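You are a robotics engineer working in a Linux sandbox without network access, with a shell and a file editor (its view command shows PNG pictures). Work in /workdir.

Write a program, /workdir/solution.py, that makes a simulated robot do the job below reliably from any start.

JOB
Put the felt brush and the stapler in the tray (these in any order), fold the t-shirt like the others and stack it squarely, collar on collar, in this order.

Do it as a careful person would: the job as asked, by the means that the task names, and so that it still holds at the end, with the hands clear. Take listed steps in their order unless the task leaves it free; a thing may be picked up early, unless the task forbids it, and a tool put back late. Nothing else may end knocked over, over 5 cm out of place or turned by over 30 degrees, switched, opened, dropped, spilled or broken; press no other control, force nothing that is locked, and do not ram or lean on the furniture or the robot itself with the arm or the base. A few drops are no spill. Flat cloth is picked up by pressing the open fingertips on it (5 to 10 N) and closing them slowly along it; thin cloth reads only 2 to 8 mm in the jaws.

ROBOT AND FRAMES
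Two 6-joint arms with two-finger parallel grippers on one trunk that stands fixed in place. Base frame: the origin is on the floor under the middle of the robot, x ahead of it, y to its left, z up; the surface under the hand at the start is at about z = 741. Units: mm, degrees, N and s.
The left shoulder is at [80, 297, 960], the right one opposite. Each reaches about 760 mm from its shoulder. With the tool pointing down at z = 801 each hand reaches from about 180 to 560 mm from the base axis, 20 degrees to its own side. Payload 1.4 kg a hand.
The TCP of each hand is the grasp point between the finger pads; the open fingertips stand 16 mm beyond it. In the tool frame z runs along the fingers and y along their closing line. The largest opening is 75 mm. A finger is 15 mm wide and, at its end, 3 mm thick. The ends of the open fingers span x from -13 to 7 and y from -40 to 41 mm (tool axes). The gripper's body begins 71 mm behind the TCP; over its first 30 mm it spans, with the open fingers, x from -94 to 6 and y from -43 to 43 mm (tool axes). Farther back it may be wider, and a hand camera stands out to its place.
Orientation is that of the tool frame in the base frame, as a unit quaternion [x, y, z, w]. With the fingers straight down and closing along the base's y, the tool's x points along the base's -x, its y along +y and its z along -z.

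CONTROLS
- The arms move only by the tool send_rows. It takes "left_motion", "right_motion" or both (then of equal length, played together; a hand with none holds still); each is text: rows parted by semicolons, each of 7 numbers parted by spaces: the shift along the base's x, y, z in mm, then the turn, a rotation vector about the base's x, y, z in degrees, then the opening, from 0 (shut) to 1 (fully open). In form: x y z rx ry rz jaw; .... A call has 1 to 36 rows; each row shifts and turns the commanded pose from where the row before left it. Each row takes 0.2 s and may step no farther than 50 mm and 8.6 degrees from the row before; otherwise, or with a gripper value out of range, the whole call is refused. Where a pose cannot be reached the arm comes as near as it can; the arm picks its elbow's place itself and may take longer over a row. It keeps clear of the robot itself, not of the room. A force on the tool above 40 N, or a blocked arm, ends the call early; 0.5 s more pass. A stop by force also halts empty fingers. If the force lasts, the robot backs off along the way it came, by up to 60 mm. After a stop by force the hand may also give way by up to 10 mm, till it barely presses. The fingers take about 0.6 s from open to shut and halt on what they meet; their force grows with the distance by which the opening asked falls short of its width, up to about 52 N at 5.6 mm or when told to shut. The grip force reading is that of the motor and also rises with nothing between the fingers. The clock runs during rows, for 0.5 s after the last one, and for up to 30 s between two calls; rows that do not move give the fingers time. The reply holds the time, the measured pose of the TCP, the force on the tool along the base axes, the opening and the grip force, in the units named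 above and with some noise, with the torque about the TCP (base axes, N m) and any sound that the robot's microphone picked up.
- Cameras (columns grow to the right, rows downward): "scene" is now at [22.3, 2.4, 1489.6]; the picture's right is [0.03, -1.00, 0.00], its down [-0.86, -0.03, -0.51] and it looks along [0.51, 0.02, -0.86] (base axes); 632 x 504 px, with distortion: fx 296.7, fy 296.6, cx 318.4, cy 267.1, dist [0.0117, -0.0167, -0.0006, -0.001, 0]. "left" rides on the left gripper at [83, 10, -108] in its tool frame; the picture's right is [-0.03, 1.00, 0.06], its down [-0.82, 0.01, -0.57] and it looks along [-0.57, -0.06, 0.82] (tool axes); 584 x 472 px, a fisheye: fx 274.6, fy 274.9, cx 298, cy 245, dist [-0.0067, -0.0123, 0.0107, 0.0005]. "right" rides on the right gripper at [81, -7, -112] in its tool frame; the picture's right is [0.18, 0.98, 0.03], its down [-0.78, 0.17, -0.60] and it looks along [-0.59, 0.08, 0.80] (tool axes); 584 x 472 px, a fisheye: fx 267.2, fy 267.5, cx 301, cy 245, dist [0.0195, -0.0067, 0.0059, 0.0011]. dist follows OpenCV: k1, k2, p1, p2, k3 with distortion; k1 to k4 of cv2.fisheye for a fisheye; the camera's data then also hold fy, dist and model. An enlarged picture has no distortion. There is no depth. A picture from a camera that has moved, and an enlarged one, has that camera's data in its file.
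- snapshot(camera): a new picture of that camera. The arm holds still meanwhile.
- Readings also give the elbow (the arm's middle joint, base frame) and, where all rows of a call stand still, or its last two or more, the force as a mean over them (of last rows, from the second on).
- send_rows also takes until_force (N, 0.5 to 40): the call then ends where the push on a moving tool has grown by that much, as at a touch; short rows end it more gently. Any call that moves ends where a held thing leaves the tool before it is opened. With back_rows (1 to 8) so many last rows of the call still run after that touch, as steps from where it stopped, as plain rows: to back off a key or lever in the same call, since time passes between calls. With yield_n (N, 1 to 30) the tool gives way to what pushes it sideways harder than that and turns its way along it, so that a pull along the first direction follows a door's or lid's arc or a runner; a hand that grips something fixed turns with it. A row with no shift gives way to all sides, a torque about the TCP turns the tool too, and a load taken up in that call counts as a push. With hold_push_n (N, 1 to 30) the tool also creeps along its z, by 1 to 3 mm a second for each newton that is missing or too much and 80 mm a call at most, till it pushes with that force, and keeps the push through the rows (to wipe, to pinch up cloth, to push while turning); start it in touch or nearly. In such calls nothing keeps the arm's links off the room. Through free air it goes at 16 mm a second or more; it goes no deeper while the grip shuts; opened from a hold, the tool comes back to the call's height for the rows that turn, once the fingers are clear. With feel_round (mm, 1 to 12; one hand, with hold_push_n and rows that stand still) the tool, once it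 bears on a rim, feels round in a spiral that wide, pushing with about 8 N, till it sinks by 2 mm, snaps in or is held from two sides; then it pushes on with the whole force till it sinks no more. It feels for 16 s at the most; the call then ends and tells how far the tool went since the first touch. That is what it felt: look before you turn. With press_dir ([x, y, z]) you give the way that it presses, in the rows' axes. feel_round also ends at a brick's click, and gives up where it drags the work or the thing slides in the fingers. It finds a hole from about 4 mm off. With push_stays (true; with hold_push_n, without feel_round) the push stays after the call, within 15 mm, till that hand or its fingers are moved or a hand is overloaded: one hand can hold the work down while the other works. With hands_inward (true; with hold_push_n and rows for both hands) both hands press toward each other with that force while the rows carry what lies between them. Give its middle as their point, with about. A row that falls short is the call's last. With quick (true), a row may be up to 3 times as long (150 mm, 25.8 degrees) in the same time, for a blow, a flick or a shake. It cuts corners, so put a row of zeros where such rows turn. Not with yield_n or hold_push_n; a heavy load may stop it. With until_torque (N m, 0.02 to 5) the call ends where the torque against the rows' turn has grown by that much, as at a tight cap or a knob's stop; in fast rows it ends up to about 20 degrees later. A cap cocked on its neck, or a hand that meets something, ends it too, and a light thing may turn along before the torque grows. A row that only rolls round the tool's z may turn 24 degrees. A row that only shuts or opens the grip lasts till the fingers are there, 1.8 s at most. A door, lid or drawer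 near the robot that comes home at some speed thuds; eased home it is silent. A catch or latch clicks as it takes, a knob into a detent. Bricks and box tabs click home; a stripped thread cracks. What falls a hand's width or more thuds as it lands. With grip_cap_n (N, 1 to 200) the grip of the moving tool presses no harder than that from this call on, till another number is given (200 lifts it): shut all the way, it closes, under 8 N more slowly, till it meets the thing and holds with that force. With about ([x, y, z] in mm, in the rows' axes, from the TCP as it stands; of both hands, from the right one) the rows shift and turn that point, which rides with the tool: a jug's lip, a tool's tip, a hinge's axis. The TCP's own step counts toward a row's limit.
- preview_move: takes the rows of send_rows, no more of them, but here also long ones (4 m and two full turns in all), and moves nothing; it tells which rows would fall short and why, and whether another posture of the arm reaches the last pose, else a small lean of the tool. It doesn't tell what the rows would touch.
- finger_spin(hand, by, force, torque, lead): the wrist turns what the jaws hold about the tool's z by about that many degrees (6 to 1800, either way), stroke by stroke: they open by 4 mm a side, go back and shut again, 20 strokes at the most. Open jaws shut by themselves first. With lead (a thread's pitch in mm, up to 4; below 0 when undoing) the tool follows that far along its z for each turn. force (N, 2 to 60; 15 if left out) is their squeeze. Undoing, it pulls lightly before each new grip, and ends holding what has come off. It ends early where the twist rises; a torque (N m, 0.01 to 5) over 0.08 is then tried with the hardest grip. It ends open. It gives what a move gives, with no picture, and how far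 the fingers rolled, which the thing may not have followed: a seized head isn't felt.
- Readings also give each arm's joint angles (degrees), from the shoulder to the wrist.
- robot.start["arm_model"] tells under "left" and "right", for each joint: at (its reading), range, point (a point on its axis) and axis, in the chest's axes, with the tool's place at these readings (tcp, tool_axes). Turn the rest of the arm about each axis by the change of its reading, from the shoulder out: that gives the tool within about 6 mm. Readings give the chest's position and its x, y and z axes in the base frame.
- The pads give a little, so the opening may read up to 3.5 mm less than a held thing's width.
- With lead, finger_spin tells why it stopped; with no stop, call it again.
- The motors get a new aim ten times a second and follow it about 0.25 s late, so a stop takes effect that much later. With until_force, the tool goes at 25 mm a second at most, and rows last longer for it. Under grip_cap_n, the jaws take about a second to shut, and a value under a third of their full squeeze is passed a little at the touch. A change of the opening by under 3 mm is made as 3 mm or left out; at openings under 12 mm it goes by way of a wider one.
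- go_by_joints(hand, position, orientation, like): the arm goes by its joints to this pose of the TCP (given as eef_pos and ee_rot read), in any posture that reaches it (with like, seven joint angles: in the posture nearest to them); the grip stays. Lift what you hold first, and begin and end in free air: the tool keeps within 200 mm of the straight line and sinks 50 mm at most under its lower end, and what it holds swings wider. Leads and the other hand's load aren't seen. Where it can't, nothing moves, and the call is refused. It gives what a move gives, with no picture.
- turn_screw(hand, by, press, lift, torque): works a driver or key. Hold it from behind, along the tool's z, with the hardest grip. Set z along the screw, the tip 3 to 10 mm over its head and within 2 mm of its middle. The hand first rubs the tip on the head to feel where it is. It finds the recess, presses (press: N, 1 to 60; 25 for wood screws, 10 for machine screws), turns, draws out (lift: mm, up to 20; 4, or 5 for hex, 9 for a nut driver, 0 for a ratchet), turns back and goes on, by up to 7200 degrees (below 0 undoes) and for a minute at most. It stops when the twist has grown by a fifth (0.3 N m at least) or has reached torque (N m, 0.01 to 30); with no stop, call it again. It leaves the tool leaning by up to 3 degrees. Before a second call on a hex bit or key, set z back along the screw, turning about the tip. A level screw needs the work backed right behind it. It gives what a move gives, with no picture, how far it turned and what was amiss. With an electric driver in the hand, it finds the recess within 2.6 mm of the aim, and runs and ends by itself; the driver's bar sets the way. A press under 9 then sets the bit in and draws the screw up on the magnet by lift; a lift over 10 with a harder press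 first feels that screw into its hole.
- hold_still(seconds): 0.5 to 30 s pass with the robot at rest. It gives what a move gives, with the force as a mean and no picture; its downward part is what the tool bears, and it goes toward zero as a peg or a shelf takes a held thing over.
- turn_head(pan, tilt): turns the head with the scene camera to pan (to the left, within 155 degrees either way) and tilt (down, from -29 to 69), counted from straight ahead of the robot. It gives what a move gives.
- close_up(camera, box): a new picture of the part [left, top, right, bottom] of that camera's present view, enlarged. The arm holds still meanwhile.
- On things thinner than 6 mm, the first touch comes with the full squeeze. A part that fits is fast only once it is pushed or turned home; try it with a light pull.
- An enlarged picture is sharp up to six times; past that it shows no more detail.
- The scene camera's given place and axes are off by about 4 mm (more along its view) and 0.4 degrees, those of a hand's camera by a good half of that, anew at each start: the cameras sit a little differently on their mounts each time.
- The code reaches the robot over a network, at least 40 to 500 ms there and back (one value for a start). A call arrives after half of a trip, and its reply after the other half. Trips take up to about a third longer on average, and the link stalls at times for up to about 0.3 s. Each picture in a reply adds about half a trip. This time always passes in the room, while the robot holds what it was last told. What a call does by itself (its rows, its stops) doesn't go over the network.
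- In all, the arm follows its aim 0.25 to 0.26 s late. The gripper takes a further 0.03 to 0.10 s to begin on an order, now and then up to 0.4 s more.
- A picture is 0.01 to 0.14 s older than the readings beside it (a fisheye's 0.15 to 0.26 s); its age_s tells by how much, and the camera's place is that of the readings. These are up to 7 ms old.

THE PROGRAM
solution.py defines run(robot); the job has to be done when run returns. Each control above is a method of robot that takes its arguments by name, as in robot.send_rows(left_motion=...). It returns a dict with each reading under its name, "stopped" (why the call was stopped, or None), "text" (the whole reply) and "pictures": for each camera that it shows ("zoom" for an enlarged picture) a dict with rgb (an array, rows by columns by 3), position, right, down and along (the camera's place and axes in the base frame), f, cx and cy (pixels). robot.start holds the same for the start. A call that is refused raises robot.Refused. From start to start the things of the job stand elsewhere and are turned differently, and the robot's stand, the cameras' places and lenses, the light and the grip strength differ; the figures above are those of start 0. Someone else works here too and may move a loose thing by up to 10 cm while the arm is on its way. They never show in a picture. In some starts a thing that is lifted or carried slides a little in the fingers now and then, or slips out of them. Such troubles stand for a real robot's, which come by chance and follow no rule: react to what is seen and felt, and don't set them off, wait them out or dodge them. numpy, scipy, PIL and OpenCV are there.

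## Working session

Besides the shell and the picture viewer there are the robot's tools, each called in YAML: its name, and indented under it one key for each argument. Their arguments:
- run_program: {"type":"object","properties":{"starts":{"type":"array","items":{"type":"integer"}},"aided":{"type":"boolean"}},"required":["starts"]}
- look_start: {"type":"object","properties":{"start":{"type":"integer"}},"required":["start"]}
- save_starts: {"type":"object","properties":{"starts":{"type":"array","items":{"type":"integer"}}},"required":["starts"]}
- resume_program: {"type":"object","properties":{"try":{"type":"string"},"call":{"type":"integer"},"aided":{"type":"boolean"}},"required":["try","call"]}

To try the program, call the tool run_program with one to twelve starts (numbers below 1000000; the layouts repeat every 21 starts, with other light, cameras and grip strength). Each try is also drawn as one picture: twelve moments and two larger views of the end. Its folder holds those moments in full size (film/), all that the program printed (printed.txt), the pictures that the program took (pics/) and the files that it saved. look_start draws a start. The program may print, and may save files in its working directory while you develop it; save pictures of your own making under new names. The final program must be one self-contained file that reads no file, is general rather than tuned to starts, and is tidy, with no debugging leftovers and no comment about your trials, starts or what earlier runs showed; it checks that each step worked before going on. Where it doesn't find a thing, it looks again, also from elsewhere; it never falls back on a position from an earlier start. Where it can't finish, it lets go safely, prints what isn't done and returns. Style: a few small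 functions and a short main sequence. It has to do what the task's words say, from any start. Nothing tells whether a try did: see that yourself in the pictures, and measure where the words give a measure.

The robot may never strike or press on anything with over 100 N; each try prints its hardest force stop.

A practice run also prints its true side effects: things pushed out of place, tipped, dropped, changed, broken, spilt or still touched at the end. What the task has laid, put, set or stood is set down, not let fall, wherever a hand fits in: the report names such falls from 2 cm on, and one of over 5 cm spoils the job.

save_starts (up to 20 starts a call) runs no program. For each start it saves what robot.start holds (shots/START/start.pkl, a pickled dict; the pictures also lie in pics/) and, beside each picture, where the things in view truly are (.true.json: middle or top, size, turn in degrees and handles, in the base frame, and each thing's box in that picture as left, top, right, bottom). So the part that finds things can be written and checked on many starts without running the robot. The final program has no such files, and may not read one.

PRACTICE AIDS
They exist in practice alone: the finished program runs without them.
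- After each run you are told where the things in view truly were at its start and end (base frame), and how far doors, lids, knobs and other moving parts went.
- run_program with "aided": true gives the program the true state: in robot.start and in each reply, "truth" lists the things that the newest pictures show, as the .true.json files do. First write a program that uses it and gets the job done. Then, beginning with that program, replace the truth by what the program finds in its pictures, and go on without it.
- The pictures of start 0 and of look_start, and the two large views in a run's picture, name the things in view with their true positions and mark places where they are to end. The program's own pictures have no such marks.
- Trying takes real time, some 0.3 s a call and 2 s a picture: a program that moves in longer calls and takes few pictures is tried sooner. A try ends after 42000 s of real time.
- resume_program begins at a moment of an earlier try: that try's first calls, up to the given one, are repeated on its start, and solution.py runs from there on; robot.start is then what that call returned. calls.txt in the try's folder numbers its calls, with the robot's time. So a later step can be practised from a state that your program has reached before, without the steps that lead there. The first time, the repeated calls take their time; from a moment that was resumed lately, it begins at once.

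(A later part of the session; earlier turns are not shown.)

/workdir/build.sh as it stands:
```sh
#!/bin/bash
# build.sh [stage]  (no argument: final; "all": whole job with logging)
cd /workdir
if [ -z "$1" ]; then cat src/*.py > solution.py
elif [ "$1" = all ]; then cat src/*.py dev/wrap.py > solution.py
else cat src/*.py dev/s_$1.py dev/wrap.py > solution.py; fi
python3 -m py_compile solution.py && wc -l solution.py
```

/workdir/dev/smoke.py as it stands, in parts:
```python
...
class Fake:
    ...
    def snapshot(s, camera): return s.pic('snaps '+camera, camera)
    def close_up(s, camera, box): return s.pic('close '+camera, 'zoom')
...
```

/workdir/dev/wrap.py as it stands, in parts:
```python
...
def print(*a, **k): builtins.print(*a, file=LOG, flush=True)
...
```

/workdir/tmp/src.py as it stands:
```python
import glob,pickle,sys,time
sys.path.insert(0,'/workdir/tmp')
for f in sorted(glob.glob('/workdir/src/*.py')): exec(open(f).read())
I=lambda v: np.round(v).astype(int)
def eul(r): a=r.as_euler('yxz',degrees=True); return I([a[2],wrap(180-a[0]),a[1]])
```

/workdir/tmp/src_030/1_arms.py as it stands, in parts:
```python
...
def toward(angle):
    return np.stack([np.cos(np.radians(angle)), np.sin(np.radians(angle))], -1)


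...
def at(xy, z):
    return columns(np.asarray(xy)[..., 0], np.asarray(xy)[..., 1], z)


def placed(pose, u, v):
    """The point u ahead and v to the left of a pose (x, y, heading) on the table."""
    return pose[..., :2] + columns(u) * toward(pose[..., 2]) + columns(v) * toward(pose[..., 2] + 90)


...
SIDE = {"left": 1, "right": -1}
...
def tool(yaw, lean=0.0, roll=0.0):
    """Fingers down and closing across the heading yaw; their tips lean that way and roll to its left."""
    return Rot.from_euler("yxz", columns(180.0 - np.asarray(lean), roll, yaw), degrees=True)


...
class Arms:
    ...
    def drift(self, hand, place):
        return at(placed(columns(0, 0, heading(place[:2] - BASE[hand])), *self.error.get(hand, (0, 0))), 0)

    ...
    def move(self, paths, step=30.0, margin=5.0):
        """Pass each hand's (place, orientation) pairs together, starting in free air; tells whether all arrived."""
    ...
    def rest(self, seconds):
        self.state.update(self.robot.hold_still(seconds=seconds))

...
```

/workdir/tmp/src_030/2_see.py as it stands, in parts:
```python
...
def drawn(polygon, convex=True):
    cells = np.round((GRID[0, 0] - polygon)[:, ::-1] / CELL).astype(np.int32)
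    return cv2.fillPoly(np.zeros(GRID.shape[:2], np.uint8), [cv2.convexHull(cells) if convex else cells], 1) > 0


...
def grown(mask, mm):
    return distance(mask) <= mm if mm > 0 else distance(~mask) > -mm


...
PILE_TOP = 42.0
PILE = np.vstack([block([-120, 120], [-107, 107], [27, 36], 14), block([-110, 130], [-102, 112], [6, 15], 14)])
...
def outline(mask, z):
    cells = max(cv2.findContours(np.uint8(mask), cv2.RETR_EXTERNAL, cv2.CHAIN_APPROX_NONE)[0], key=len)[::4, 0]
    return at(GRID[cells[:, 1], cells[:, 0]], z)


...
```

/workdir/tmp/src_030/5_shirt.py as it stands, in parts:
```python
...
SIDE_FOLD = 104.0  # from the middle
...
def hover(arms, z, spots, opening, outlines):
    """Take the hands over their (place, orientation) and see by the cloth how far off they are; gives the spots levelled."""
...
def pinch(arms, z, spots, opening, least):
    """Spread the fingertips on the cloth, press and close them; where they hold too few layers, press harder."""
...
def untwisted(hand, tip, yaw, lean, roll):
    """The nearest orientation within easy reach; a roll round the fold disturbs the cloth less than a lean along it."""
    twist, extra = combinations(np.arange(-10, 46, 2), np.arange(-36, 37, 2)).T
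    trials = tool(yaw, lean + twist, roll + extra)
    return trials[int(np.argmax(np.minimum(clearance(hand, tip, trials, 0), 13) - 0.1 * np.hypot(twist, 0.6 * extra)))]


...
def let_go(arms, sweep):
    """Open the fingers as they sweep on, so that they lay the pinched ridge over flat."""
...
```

```bash
cd /workdir && cat src/3_things.py src/4_pile.py; cat dev/wrap.py; cat tmp/pk.py tmp/shots.py tmp/big.py
```

```text
# ---------------------------------------------------------------- brush and stapler
def plan_grasp(hand, thing, goal, rise, boxes):
    """The best pair of hand poses that take the thing and set it down at the pose goal, higher by rise."""
    u, sink, flip, skew, lean, roll = combinations(
        np.linspace(-1, 1, 9) * (thing.length / 2 - 18), [13, 18, 23, 28], [0, 180], np.arange(-32, 33, 8),
        np.arange(-15, 61, 5), np.arange(-32, 33, 8)).T
    take, put = tool(thing.pose[2] + flip + skew, lean, roll), tool(goal[2], lean)
    _, tilt, steepness = abs(take.as_matrix()[:, 2].T)
    depth = columns(0, 0, (sink - 11 + tilt * thing.width / 2) / steepness)
    start = at(placed(thing.pose, np.where(flip, -u, u), 0), thing.top - 11) + take.apply(depth)
    end = at(placed(goal, u, 0), thing.top - 11 + rise) + put.apply(depth)
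    play, room = hand_gap(start, take, FULL, [thing]), hand_gap(start, take, FULL, boxes)
    usable = (play > 1) & (room > 3) & (abs(local(thing.pose, start)[0]) < thing.length / 2 - 10)
    usable &= reaches(hand, start, take) & reaches(hand, end, put)
    cost = 0.5 * abs(u) + 1500 / sink + 0.6 * abs(skew) + 0.2 * abs(lean) + abs(roll) - 2 * play - 2 * np.minimum(room, 8)
    best = int(np.argmin(np.where(usable, cost, np.inf)))
    return (hand, (start[best], take[best]), (end[best], put[best])) if usable.any() else None


def flat_spot(cam, z, table):
    """The smoothest place that both hands reach."""
    shade = np.log(cv2.GaussianBlur(top_view(cam, z)[..., 1] / table[1], (0, 0), 1.5))
    creases = cv2.blur(np.hypot(*np.gradient(shade)) ** 2, (50, 90))
    allowed = (abs(GRID - [370, 0]) < [35, 120]).all(-1)
    return GRID[allowed][creases[allowed].argmin()]


def seen_offset(cam, thing):
    """How far aside and lower than expected a hand's camera sees the thing; None where it no longer lies there."""
    warm = warm_mask(np.float32(cam["rgb"]) + 2, table_colour(top_view(cam, thing.top - 40)), 0.35)[::2, ::2]
    axes = Rot.from_euler("z", thing.pose[2], degrees=True)

    def overlap(offset):
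        pixels = np.int32(project(cam, thing.coloured + axes.apply(offset)) / 2)
        shown = cv2.fillConvexPoly(np.zeros(warm.shape, np.uint8), cv2.convexHull(pixels), 1) > 0
        return (warm & shown).sum() / (1 + (shown | (warm & grown(shown, 24))).sum()) - (norm(offset * [1, 0.5, 1]) / 60) ** 2

    best = np.zeros(3)
    for step in (8.0, 2.5):
        best = max(best + step * combinations([-1, 0, 1], np.arange(-3, 4), np.arange(-2, 3)), key=overlap)
    return axes.apply([0, best[1], min(best[2], 0)]) if overlap(best) > 0.45 else None


def pick_up(arms, thing, hand, start, rot, trusting):
    """Close in on the thing by the hand's camera and grip it; tells whether the hand holds it."""
    back = 25 * UP - rot.apply([0, 0, 45])
    if not arms.travel({hand: (start + back, rot)}, FULL):
        return False
    offset = seen_offset(arms.robot.snapshot(camera=hand)["pictures"][hand], thing)
    if offset is not None:
        start = start + offset
    elif not trusting:
        return False
    if arms.move({hand: [(start + 0.7 * back, rot), (start, rot)]}, 14) and arms.tip(hand)[2] < start[2] + 12:
        arms.grip([hand], 0, 2)
    return 22 < arms.width(hand) < 62


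def set_down(arms, hand, end, rot, tray):
    """Lower the held thing; where it comes to rest too high in the tray, try a little to either side."""
    for aside, slack in [(0, 9), (-12, 9), (12, 9)] * int(tray.covers(end)) + [(0, 18)]:
        spot = end + rot.apply([0, aside, 0])
        if arms.move({hand: [(spot + 30 * UP, rot), (spot, rot)]}, 10) and arms.tip(hand)[2] < end[2] + slack:
            return True
        arms.shift({hand: 40 * UP})
    return False


def carry_thing(arms, thing, tray, hand, take, put, trusting):
    """Take the thing and carry it to its goal, low but well over the tray's rim; where that fails it is brought back."""
    (start, rot), (end, end_rot) = take, put
    swung = BASE[hand] + (0.75 * norm(start[:2] - BASE[hand]) + 0.25 * norm(end[:2] - BASE[hand])) * toward(
        heading((start + end)[:2] / 2 - BASE[hand]))
    height = start[2] + (72 if tray.covers(end) else 46)
    way = [(at(p, height), r) for p, r in (take, (swung, Rot.concatenate([rot, end_rot]).mean()), put)]
    if pick_up(arms, thing, hand, start, rot, trusting):
        arms.shift({hand: 40 * UP})
        if not (arms.move({hand: way}, 28) and set_down(arms, hand, *put, tray)) and arms.width(hand) > 22:
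            arms.move({hand: [*way[::-1], take]}, 20)
    arms.grip([hand], max(arms.width(hand), thing.width) + 10, 2)
    arms.shift({hand: 75 * UP})


def put_in_tray(arms, scene, name, pile):
    """Bring a thing to its side of the tray; by way of the middle where the right hand cannot do it in one go."""
    fit, others, side = {"the brush": (fit_brush, 1, -1), "the stapler": (fit_stapler, 0, 1)}[name]
    delivered, last = False, None

    def locate(view):
        tray = find_tray(*view)
        masks = loose_things(*view, tray) if tray else []
        if len(masks) > others:
            rough = masks[-1 - others]
            return tray, fit(*scene.close_up(GRID[rough].mean(0), 160), rough), flat_spot(*view)
        return (tray, None, None) if tray and delivered else None

    for _ in range(9):
        tray, thing, middle = scene.find(name, locate)
        if thing is None:
            return
        aside = 26 if side > 0 else 41 - tray.width / 2
        routes = [("right", at(placed(tray.pose, u * (tray.length - thing.length), aside), tray.pose[2]), 5) for u in (0.05, 0.2)]
        routes += [(hand, at(middle, -turn * SIDE[hand]), 3) for hand in ("right", "left") for turn in (0, 20, 40)]
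        plan = next(filter(None, (plan_grasp(hand, thing, goal, rise, scene.boxes(tray, pile)) for hand, goal, rise in routes)), None)
        if plan is None:
            raise Stuck(name + " is out of reach")
        carry_thing(arms, thing, tray, *plan, trusting=last is not None and norm(thing.pose[:2] - last) < 10)
        delivered, last = tray.covers(plan[2][0]), thing.pose[:2]
        arms.park()
    raise Stuck(name + " did not get into the tray")



# ---------------------------------------------------------------- sliding the pile
# A push is its way in the pile's frame and its degrees of turn per mm.
PUSHES = combinations([0, 90, 180, 270], np.linspace(-0.42, 0.42, 9))
# The hand's lean and its cost: fingertips that lean toward the pile spare what lies on it.
PUSH_LEANS = np.array([(-16, 0), (-8, 1), (0, 4), (8, 9), (16, 16), (0, np.inf)])
SPACING = np.array([15.0, 15.0, 5.0])
HOPELESS = 4000.0
RUN_UP = 34.0
UNLOADING = 9.0  # a rise by this out of a touch leaves the fingertips just above the table


def pushed(poses, push, length):
    """Where a push leaves the pile; the fingers hardly grip its side, so it moves squarely ahead of them."""
    turn = push[1] * length
    return at(poses[..., :2] + columns(length * np.sinc(turn / 360)) * toward(poses[..., 2] + push[0] + turn / 2), poses[..., 2] + turn)


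def pusher(poses, push, lean, z, back=0.0):
    """The left hand's pose with its open fingertips against the bulging side of the pile's lowest shirt."""
    way, offset = push[0], -105 * push[1]
    side = placed(at(placed(poses, 9, 2), poses[..., 2] + way), -PACKET[int(way // 90 % 2)] / 2 - back, offset)
    return at(side, z + 0.15 * abs(lean)), tool(poses[..., 2] + way + 180 - 0.12 * offset, lean)


def push_leans(poses, push, z, margin):
    """For each pose of the pile, the best lean with which the hand reaches it for this push, and its cost."""
    leans = np.tile(PUSH_LEANS[-1], (len(poses), 1))
    for lean in PUSH_LEANS[:-1]:
        waiting = np.flatnonzero(leans[:, 1] == np.inf)
        if len(waiting):
            leans[waiting[clearance("left", *pusher(poses[waiting], push, lean[0], z + 4, 10), FULL) > margin]] = lean
    return leans


def pile_room(room, poses):
    """The distance from the pile to the loose shirt, to which room maps the distance."""
    return lookup(room, placed(poses[..., None, :], *(combinations([-1, 0, 1], [-1, -0.5, 0, 0.5, 1]) * PACKET / 2).T)).min(-1)


def feel_table(arms, z):
    """The table's height by the left arm's present readings: only close above it do fingers meet the lowest shirt."""
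    touched = arms.press(["left"], 3, z - 10)
    ends = hand_points(arms.tip("left"), arms.rot("left"), combinations([-10, 7], [-FULL / 2, FULL / 2], [16]))
    return ends[:, 2].min() if touched else z + 10


class Pile:
    """The pile of folded shirts, and a lattice of its poses on which the pushes are planned."""

    def __init__(self, home, z):
        self.home, self.pose, self.z = home, home, z
        self.origin = home - np.ceil((home - [225, 150, -35]) / SPACING) * SPACING
        self.lattice = self.origin + SPACING * columns(*np.indices((26, 34, 26)))
        self.poses = self.lattice.reshape(-1, 3)
        self.strain = [push_leans(self.poses, push, z, 10)[:, 1] for push in PUSHES]

    def cells(self, poses):
        return np.moveaxis((poses - self.origin) / SPACING, -1, 0)

    def nearest(self, poses):
        return np.ravel_multi_index(np.rint(self.cells(poses)).astype(int), self.lattice.shape[:3], mode="clip").astype(np.int32)

    def risk(self, poses, push, room):
        """Cost per mm for nearing the table's edge or the loose shirt."""
        hand = placed(at(poses, poses[:, 2] + push[0]), -PACKET[int(push[0] // 90 % 2)] / 2 - RUN_UP, -105 * push[1])
        excess = [15 - pile_room(room, poses), 55 - lookup(room, hand),
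                  min(self.home[0], 320) - 15 - poses[:, 0], poses[:, 1] - max(self.home[1], 385) - 15]
        return 0.3 + 0.02 * (np.maximum(excess, 0) ** 2).sum(0)

    def prospects(self, misfit, room, care):
        """The cost still to be expected after a push that aims at each pose, given that pushes stray."""
        passed = [self.nearest(pushed(self.poses, push, np.arange(0, 181, 15)[:, None])) for push in PUSHES]
        costs = [100 + 15 * np.cumsum(np.float32(self.risk(self.poses, push, room) + care * strain)[cells], 0)
                 for push, strain, cells in zip(PUSHES, self.strain, passed)]
        value = np.minimum(misfit(self.poses), HOPELESS)
        for _ in range(8):
            expected = ndimage.gaussian_filter(value.reshape(self.lattice.shape[:3]), 0.6, mode="nearest")
            value = np.min([value] + [(cost + expected.ravel()[cells])[1:].min(0) for cost, cells in zip(costs, passed)], 0)
        return expected

    def best_push(self, prospects, room, care):
        lengths, options = np.arange(0, 181, 5), []
        for push in PUSHES:
            ends = pushed(self.pose, push, lengths)
            rate = self.risk(ends, push, room) + care * push_leans(ends, push, self.z, 5)[:, 1]
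            costs = 100 + 5 * np.cumsum(rate) + ndimage.map_coordinates(prospects, self.cells(ends), order=1, cval=HOPELESS)
            options += [(cost, push, length) for cost, length in zip(costs[3:], lengths[3:])]
        return min(options, key=lambda option: option[0])

    def push(self, arms, push, length):
        """Tells whether the fingers got down beside the pile."""
        poses = pushed(self.pose, push, np.linspace(0, length, 2 + length // 30))
        leans = push_leans(poses, push, self.z, 4)[:, 0]
        tip, rot = pusher(poses[0], push, leans[0], self.z, RUN_UP)
        floor = feel_table(arms, self.z) if arms.travel({"left": (tip + 20 * UP, rot)}, FULL) else np.inf
        if floor < self.z + 13:
            arms.move({"left": [pusher(poses[0], push, leans[0], floor + UNLOADING, RUN_UP)]
                       + [pusher(pose, push, lean, floor + UNLOADING) for pose, lean in zip(poses, leans)]}, 16)
            self.pose = poses[-1]
        arms.shift({"left": at(-30 * toward(self.pose[2] + push[0]), 25)})
        arms.park(["left"])
        return floor < self.z + 13

    def slide(self, arms, scene, misfit, locate, room, care):
        """Push the pile and look where it has got to, till another push would not lessen its misfit; gives that."""
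        prospects, misses = self.prospects(misfit, room, care), 0
        for count in range(10):
            cost, push, length = self.best_push(prospects, room, care)
            if cost + 40 * count >= min(misfit(self.pose), HOPELESS) or misses > 1:
                break
            misses += not self.push(arms, push, length)
            self.pose = scene.find("the pile", locate)
        return misfit(self.pose)

    def displacement(self, poses):
        """How badly these poses suit the end: the pile belongs where it stood, but clear of the robot's plate."""
        return 0.7 * norm((poses - self.home + [3, 0, 0]) * [1, 1, 2]) ** 2 + 3 * np.maximum(294 - poses[..., 0], 0) ** 2


# ================================================================ development wrapper
import time, re, os, builtins, traceback, pickle
T0 = time.time()
START = int(re.search(r'_start(\d+)', os.getcwd()).group(1)) if '_start' in os.getcwd() else -1
LOG = open('log.txt', 'w')
def print(*a, **k): builtins.print(*a, file=LOG, flush=True)
def short(v):
    if isinstance(v, Rot):
        a = v.as_euler('yxz', degrees=True); return 'R(%.0f,%.0f,%.0f)' % (a[2], wrap(180 - a[0]), a[1])
    if isinstance(v, np.ndarray):
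        return '<%s>' % 'x'.join(map(str, v.shape)) if v.size > 12 else '[' + ' '.join('%.1f' % x if abs(x) < 100 else '%.0f' % x for x in v.ravel()) + ']'
    if isinstance(v, dict): return 'cam' if 'rgb' in v else '{' + ', '.join('%s:%s' % (k[0], short(x)) for k, x in v.items()) + '}'
    if isinstance(v, (list, tuple)): return '(' + ', '.join(short(x) for x in v) + ')'
    if isinstance(v, float): return '%.1f' % v
    if isinstance(v, (str, int, bool, np.bool_, type(None))): return str(v)
    return '.'
class Proxy:
    def __init__(s, r): s.r, s.start, s.Refused, s.n, s.state, s.seen = r, r.start, r.Refused, 0, {}, {}
    def __getattr__(s, name):
        def call(**k):
            if False:
                for i in range(3):
                    t = [t for t in s.r.snapshot(camera='scene')['truth'] if t['name'] == 't-shirt']; s.n += 2
                    if t: print('   HANG', t[0]['own_corners'][1:3])
                    s.r.hold_still(seconds=0.5)
                s.snapshot(camera='scene')
            s.n += 1
            r = getattr(s.r, name)(**k)
            if 'left_eef_pos' in r: s.state = {k: v for k, v in r.items() if k[:4] in ('left', 'righ')}
            o = '  #%d t%.1f r%.0f %s' % (s.n, r.get('t', -1), time.time() - T0, name[:5])
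            for h in SIDE:
                if h + '_motion' in k:
                    s.high = r[h + '_eef_pos'][2] > 1000
                    q = Rot.from_quat(r[h + '_ee_rot'])
                    o += ' | %s n%d %s %s F%s w%.1f' % (h[0], k[h + '_motion'].count(';') + 1, short(r[h + '_eef_pos'] + q.apply([0, 0, 16])), short(q), np.round(r[h + '_force']).astype(int), r[h + '_width'])
            if name in ('snapshot', 'close_up'):
                o += ' ' + k['camera']
                for c in r['pictures'].values(): pickle.dump(dict(c, truth=r.get('truth'), state=s.state), open('cam%03d.pkl' % s.n, 'wb'))
                for t in r.get('truth') or []:
                    if 'centre' in t and t['name'] in ('stapler', 'felt brush', 'tray', 'folded t-shirt', 't-shirt'):
                        key = t['name'] + ('%d' % (t['centre'][2] // 1) if 'folded' in t['name'] else '')
                        d = '%s y%.0f%s' % (short(np.array(t['centre'], float)), wrap(t.get('yaw', 0) + (90 if t['name'][0] == 't' or 'fold' in t['name'] else 0)), ' TILT%d' % t['tilt'] if t.get('tilt', 0) > 4 else '')
                        if 'corners' in t: d += ' top%d' % t['top_z']
                        if s.seen.get(key) != d: o += ' [T %s %s]' % (t['name'][:6], d)
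                        s.seen[key] = d
            elif name != 'turn_head':
                extra = [l for l in r['text'].split('\n') if not re.match(r'(t:|left_|right_|chest|head pan|\w+ joints allow)', l)]
                o += ' ' + re.sub(r'stops so far: \d+|out of reach, approached as far as the arm can', '', ' '.join(extra))[:220]
            print(o)
            r = dict(r); r.pop('truth', None)
            return r
        return call
def traced(name, cls=None):
    f = getattr(cls, name) if cls else globals()[name]
    def g(*a, **k):
        t = time.process_time()
        slow = any(isinstance(x, Arms) for x in a)
        if slow: print('>', name, short([x for x in a if short(x) != '.']))
        r = f(*a, **k)
        print('<' if slow else '=', name, short(r), 'cpu%.1f' % (time.process_time() - t))
        return r
    if cls: setattr(cls, name, g)
    else: globals()[name] = g
_carry, _return = carry_shirt, return_pile
def carry_shirt(arms, *a):
    _carry(arms, *a); print('HANG'); arms.robot.snapshot(camera='scene')
def return_pile(arms, scene, pile, shirt):
    scene.look(); scene.close_up(pile.pose, 200)
    try: _return(arms, scene, pile, shirt)
    finally: scene.close_up(pile.pose, 200)
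for _n in 'hover hand_error find_tray find_shirt find_pile find_print find_fingertips fit_brush fit_stapler touch_table plan_grasp seen_offset pick_up set_down carry_thing put_in_tray feel_table fetch_pile return_pile pinch fold_in_half find_half fold_onto_pile'.split() + globals().get('MORE', []):
    if _n in globals(): traced(_n)
traced('push', Pile); traced('slide', Pile)
_run = globals().get('stage', run)
def run(robot):
    try: _run(Proxy(robot))
    except Exception: print(traceback.format_exc()); builtins.print('EXC', traceback.format_exc().strip().split('\n')[-1])
"""pk.py RUN [which: 0 after fold, 1 at end] [starts]: packets in the true pile frame (collar up) + edge measures"""
import sys,pickle,glob
exec(open('/workdir/tmp/src.py').read())
from PIL import Image, ImageDraw
which=int(sys.argv[2]) if len(sys.argv)>2 else 0; S=370; R=170; ims=[]
for d in sorted(glob.glob('/workdir/runs/%s_start*'%sys.argv[1])):
    if sys.argv[3:] and d.split('start')[1] not in sys.argv[3:]: continue
    L=open(d+'/log.txt').read().split('\n')
    try: i=next(k for k,l in enumerate(L) if l.startswith('< fold_onto'))
    except StopIteration: print(d[-4:],'no fold'); continue
    n=int([l for l in L[i:] if 'close' in l][-which].split()[0][1:]); c=pickle.load(open(d+'/cam%03d.pkl'%n,'rb'))
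    T=list(c['truth'])
    for nm in ('folded t-shirt','t-shirt'):
        if not any(t['name']==nm for t in T):
            for f in sorted(glob.glob(d+'/cam*.pkl'),key=lambda f:abs(int(f[-7:-4])-n+.1)):
                tt=[t for t in pickle.load(open(f,'rb'))['truth'] or [] if t['name']==nm]
                if tt: T+=tt; print('  (%s from %s, close-up %d)'%(nm,f[-7:-4],n)); break
    p=max([t for t in T if t['name']=='folded t-shirt'],key=lambda t:t['centre'][2]); sh=[t for t in T if t['name']=='t-shirt'][0]
    P=np.array([*p['centre'][:2],p['yaw']+90.]); top=p['centre'][2]+10.5
    u,v=np.meshgrid(np.linspace(R,-R,S),np.linspace(R,-R,S),indexing='ij'); uv=project(c,at(placed(P,u,v),top+12)).astype(np.float32)
    J=cv2.remap(c['rgb'],uv[...,0],uv[...,1],cv2.INTER_LINEAR); J=Image.fromarray(np.uint8(np.clip(J*(125/np.median(J[100:270,100:270,1])),0,255))); D=ImageDraw.Draw(J)
    px=lambda u,v:((R-v)*S/2/R,(R-u)*S/2/R)
    D.rectangle([*px(122,107.5),*px(-122,-107.5)],outline='yellow'); D.text((3,3),d[-12:],fill='red')
    key=[k for k in sh if 'top' in k and 'edge' in k or 'neck' in k or 'middle' in k][0]
    for q,col in zip(sh['own_corners']+[sh[key]],('red','orange','blue','cyan','magenta')):
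        x,y=px(*local(P,np.array(q))); D.ellipse([x-2,y-2,x+2,y+2],fill=col)
    ims.append(J); print(d[-4:],'neck',I(local(P,np.array(sh[key]))),'mid',I(local(P,np.array(sh['centre']))),'top %d'%(sh['top_z']-top),'corners',*[I(local(P,np.array(q))) for q in sh['corners']])
C=min(4,len(ims)); W=Image.new('RGB',(S*C,S*((len(ims)+C-1)//C)))
for k,i in enumerate(ims): W.paste(i,(S*(k%C),S*(k//C)))
W.save('/workdir/tmp/a.png')
"""shots.py RUN names(,) starts... : rows = names, cols = starts"""
import sys,pickle,glob
exec(open('/workdir/tmp/src.py').read())
from PIL import Image, ImageDraw
names=sys.argv[2].split(','); st=sys.argv[3:]; S=1560//len(st); S=min(S,390); W=Image.new('L',(S*len(st),S*len(names)))
for k,s in enumerate(st):
    d='/workdir/runs/%s_start%s'%(sys.argv[1],s); L=open(d+'/log.txt').read().split('\n')
    P=np.array([float(x) for x in re.findall(r'\[([^\]]*)\]',next(l for l in L if l.startswith('> fold_onto')))[-1].split()]); z=float(re.findall(r'[\d.]+',next(l for l in L if l.startswith('> pinch')))[0])
    for j,n in enumerate(names):
        if 'SHOT '+n not in L: continue
        c=pickle.load(open(d+'/cam%03d.pkl'%int(L[L.index('SHOT '+n)+1].split()[0][1:]),'rb'))
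        if c.get('model')=='fisheye':
            t=np.array(c['state']['right_eef_pos']); aim=at(t[:2]+40*toward(P[2]),(t[2]+z+45)/2)-c['position']; 
            a=t-c['position']; b=at(placed(P,-60,local(P,t)[1]*(t[2]>z+300)-60*(t[2]<z+300)),z+45)-c['position']; aim=a/norm(a)+b/norm(b); aim/=norm(aim)
            r=np.cross(aim,UP); r/=norm(r); dn=np.cross(aim,r); x,y=np.meshgrid(*[np.linspace(-.75,.75,S)]*2)
            pts=c['position']+100*(aim+x[...,None]*r+y[...,None]*dn)
        else:
            u,v=np.meshgrid(np.linspace(160,-180,S),np.linspace(170,-170,S),indexing='ij'); pts=at(placed(P,u,v),z+55)
        uv=project(c,pts).astype(np.float32); J=np.float32(cv2.remap(c['rgb'],uv[...,0],uv[...,1],cv2.INTER_LINEAR)); g=J[...,1]
        teal=(g>J[...,0]*1.15+3); m=np.median(g[teal]) if teal.sum()>200 else 90
        i=Image.fromarray(np.uint8(np.clip(135+(g/m-1)*(170 if c.get('model')=='fisheye' else 280),0,255))); ImageDraw.Draw(i).text((3,S-12),s+n,fill=0); W.paste(i,(S*k,S*j))
W.save('/workdir/tmp/a.png')
"""big.py RUN starts: hang, close-up after fold, close-up at the end (grey, stretched)"""
import sys,pickle,glob
exec(open('/workdir/tmp/src.py').read())
from PIL import Image, ImageDraw
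S=310; cols=[]
def crop(c,p,r):
    x,y=project(c,p); R=r*c['f']/((p-c['position'])@c['along']); g=Image.fromarray(c['rgb'][...,1]).transform((S,S),Image.EXTENT,(x-R,y-R,x+R,y+R),Image.BICUBIC)
    g=np.float32(g); m=np.median(g[S//3:2*S//3,S//3:2*S//3]); return Image.fromarray(np.uint8(np.clip(135+(g/m-1)*300,0,255)))
for s in sys.argv[2:]:
    d='/workdir/runs/%s_start%s'%(sys.argv[1],s); L=open(d+'/log.txt').read().split('\n'); ld=lambda n:pickle.load(open(d+'/cam%03d.pkl'%n,'rb'))
    N=[int(L[i+1].split()[0][1:]) for i,l in enumerate(L) if l=='HANG']; c=ld(N[2]); m=(np.array(c['state']['left_eef_pos'])+c['state']['right_eef_pos'])/2
    col=[crop(c,m-[0,0,170],170)]; i=next(k for k,l in enumerate(L) if l.startswith('< fold_onto'))
    for w in (0,-1):
        c=ld(int([l for l in L[i:] if 'close' in l][w].split()[0][1:])); col.append(crop(c,np.array([t for t in c['truth'] if t['name']=='t-shirt'][0]['centre']),160))
    ImageDraw.Draw(col[1]).text((3,3),s,fill=0); cols.append(col)
W=Image.new('L',(S*len(cols),S*3))
for k,col in enumerate(cols):
    for j,i in enumerate(col): W.paste(i,(S*k,S*j))
W.save('/workdir/tmp/a.png')
```

```bash
cd /workdir && python3 tmp/pk.py 030 1
```

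```text
t191 neck [111 -18] mid [-7  1] top 49 corners [-109  106] [-106  -84] [  96 -100] [107  95]
t198 neck [117  -7] mid [-6 -1] top 54 corners [-110   98] [-112  -81] [ 105 -115] [102 111]
t217 neck [107   6] mid [-18   6] top 33 corners [-127  104] [-132  -80] [102 -89] [101 107]
t218 neck [123   9] mid [-3  2] top 42 corners [-118   97] [-110 -100] [ 107 -119] [106 107]
t227 neck [116   9] mid [-12   8] top 46 corners [-121  -97] [113 -95] [ 94 122] [-130   99]
t235 neck [112  -8] mid [-14   0] top 42 corners [-109  105] [-137  -91] [  90 -116] [102 102]
t243 neck [125  -6] mid [ 0 -9] top 36 corners [-125   86] [-103 -101] [126 -82] [104 105]
t299 neck [116   4] mid [-3 -1] top 55 corners [-115   95] [-100  -92] [ 101 -117] [113  98]
t300 neck [94 -5] mid [-17  -3] top 52 corners [-123  -92] [ 106 -108] [114  94] [-119   97]
t329 neck [108 -12] mid [-11  -1] top 55 corners [-103  109] [-109  -87] [  91 -116] [99 99]
t346 neck [112 -12] mid [-17   2] top 44 corners [-118   98] [-149  -80] [  98 -116] [101 110]
t355 neck [104   2] mid [-18  10] top 42 corners [-134  -77] [ 87 -98] [ 99 111] [-116  110]
```

View /workdir/tmp/a.png

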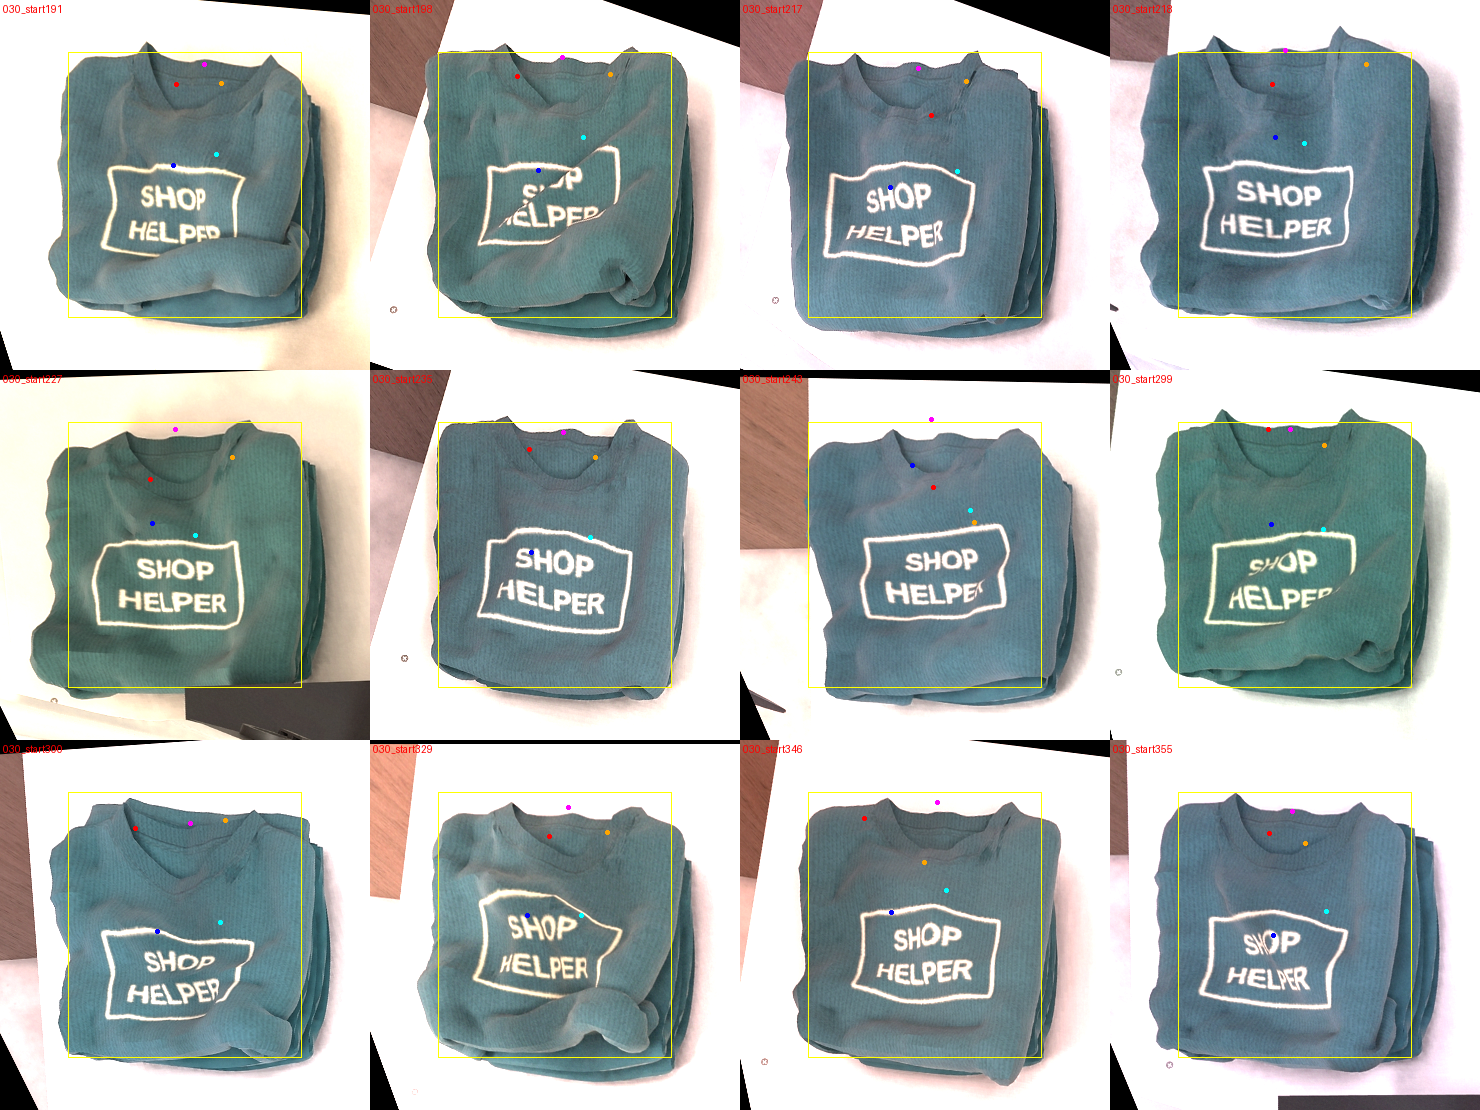

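```bash
cd /workdir && cat > dev/s_inset.py <<'EOF'



def fold_onto_pile(arms, scene, half, pile):
    chest, mask, (near, far) = half
    along, lean = {"right": near + 4, "left": near + 178}, {"right": 29, "left": -5}
    goal = at(placed(pile, 8 - (near + far) / 2, -6), pile[2])
    layers = [outline(grown(drawn(placed(pile, *PILE[PILE[:, 2] == z, :2].T)), -7), scene.z + z) for z in np.unique(PILE[:, 2])]
    hover(arms, scene.z + PILE_TOP + 72, {hand: (placed(goal, u, 45), tool(goal[2], lean[hand], -20)) for hand, u in along.items()}, 60, layers)
    error_over_pile = arms.error
    spots = {hand: (placed(chest, u, SIDE_FOLD), tool(chest[2], lean[hand])) for hand, u in along.items()}
    spots = hover(arms, scene.z + 37, spots, 60, [outline(mask, scene.z + z) for z in (4, 12)])
    pinch(arms, scene.z + 5, spots, 60, {"left": 4.7, "right": 2.5})
    print('SHOT pinched'); arms.robot.snapshot(camera='right')
    arms.error = error_over_pile
    top = scene.z + PILE_TOP

    def go(name, line, tilt=0, taut=0, rest=0):
        paths = {hand: [(at(placed(pose, u + du + (taut - 2) * SIDE[hand], v), top + height + (tilt - 3) * SIDE[hand]), pose[2], lean[hand], -roll)
                        for pose, du, v, height, roll in line] for hand, u in along.items()}
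        paths = {hand: [(p, untwisted(hand, p - arms.drift(hand, p), *angles)) for p, *angles in path] for hand, path in paths.items()}
        arms.move(paths, 26)
        if rest: arms.rest(rest)
        print('SHOT', name); arms.robot.snapshot(camera='right')

    go('low', [(chest, 0, 40, 110, 10)])
    go('hang', [(chest, 0, 30, 360, 45), (goal, 0, 80, 345, 55)], rest=1)
    arms.robot.snapshot(camera='scene')
    go('turn', [(goal, 0, -128, 191, 42)])
    go('back', [(goal, 0, -88, 198, 40), (goal, 0, -36, 153, 28)])
    go('laid', [(goal, 0, 45, 72, 20), (goal, 0, 94, 30, 20)])
    print('SHOT first'); scene.close_up(pile, 200)
    go('hang2', [(goal, 0, 20, 140, 28), (goal, 0, 0, 250, 42), (goal, -20, 80, 345, 55)], taut=7, rest=0.5)
    go('turn2', [(goal, 0, -128, 191, 42)], taut=7)
    go('laid2', [(goal, 0, -88, 198, 40), (goal, 0, -36, 153, 28), (goal, 0, 45, 72, 20), (goal, 0, 94, 30, 20)], taut=7)
    let_go(arms, at(30 * toward(pile[2] + 90), 18))
    print('SHOT second'); scene.close_up(pile, 200)


def return_pile(*a): pass
EOF
./build.sh inset && python3 dev/smoke.py 027_start274 | tail -5
```

```text
1099 solution.py
< fold_in_half [447 -106 62.0] cpu0.5
< fetch_pile None cpu2.5
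< fold_onto_pile None cpu0.8
< return_pile None cpu0.0
```

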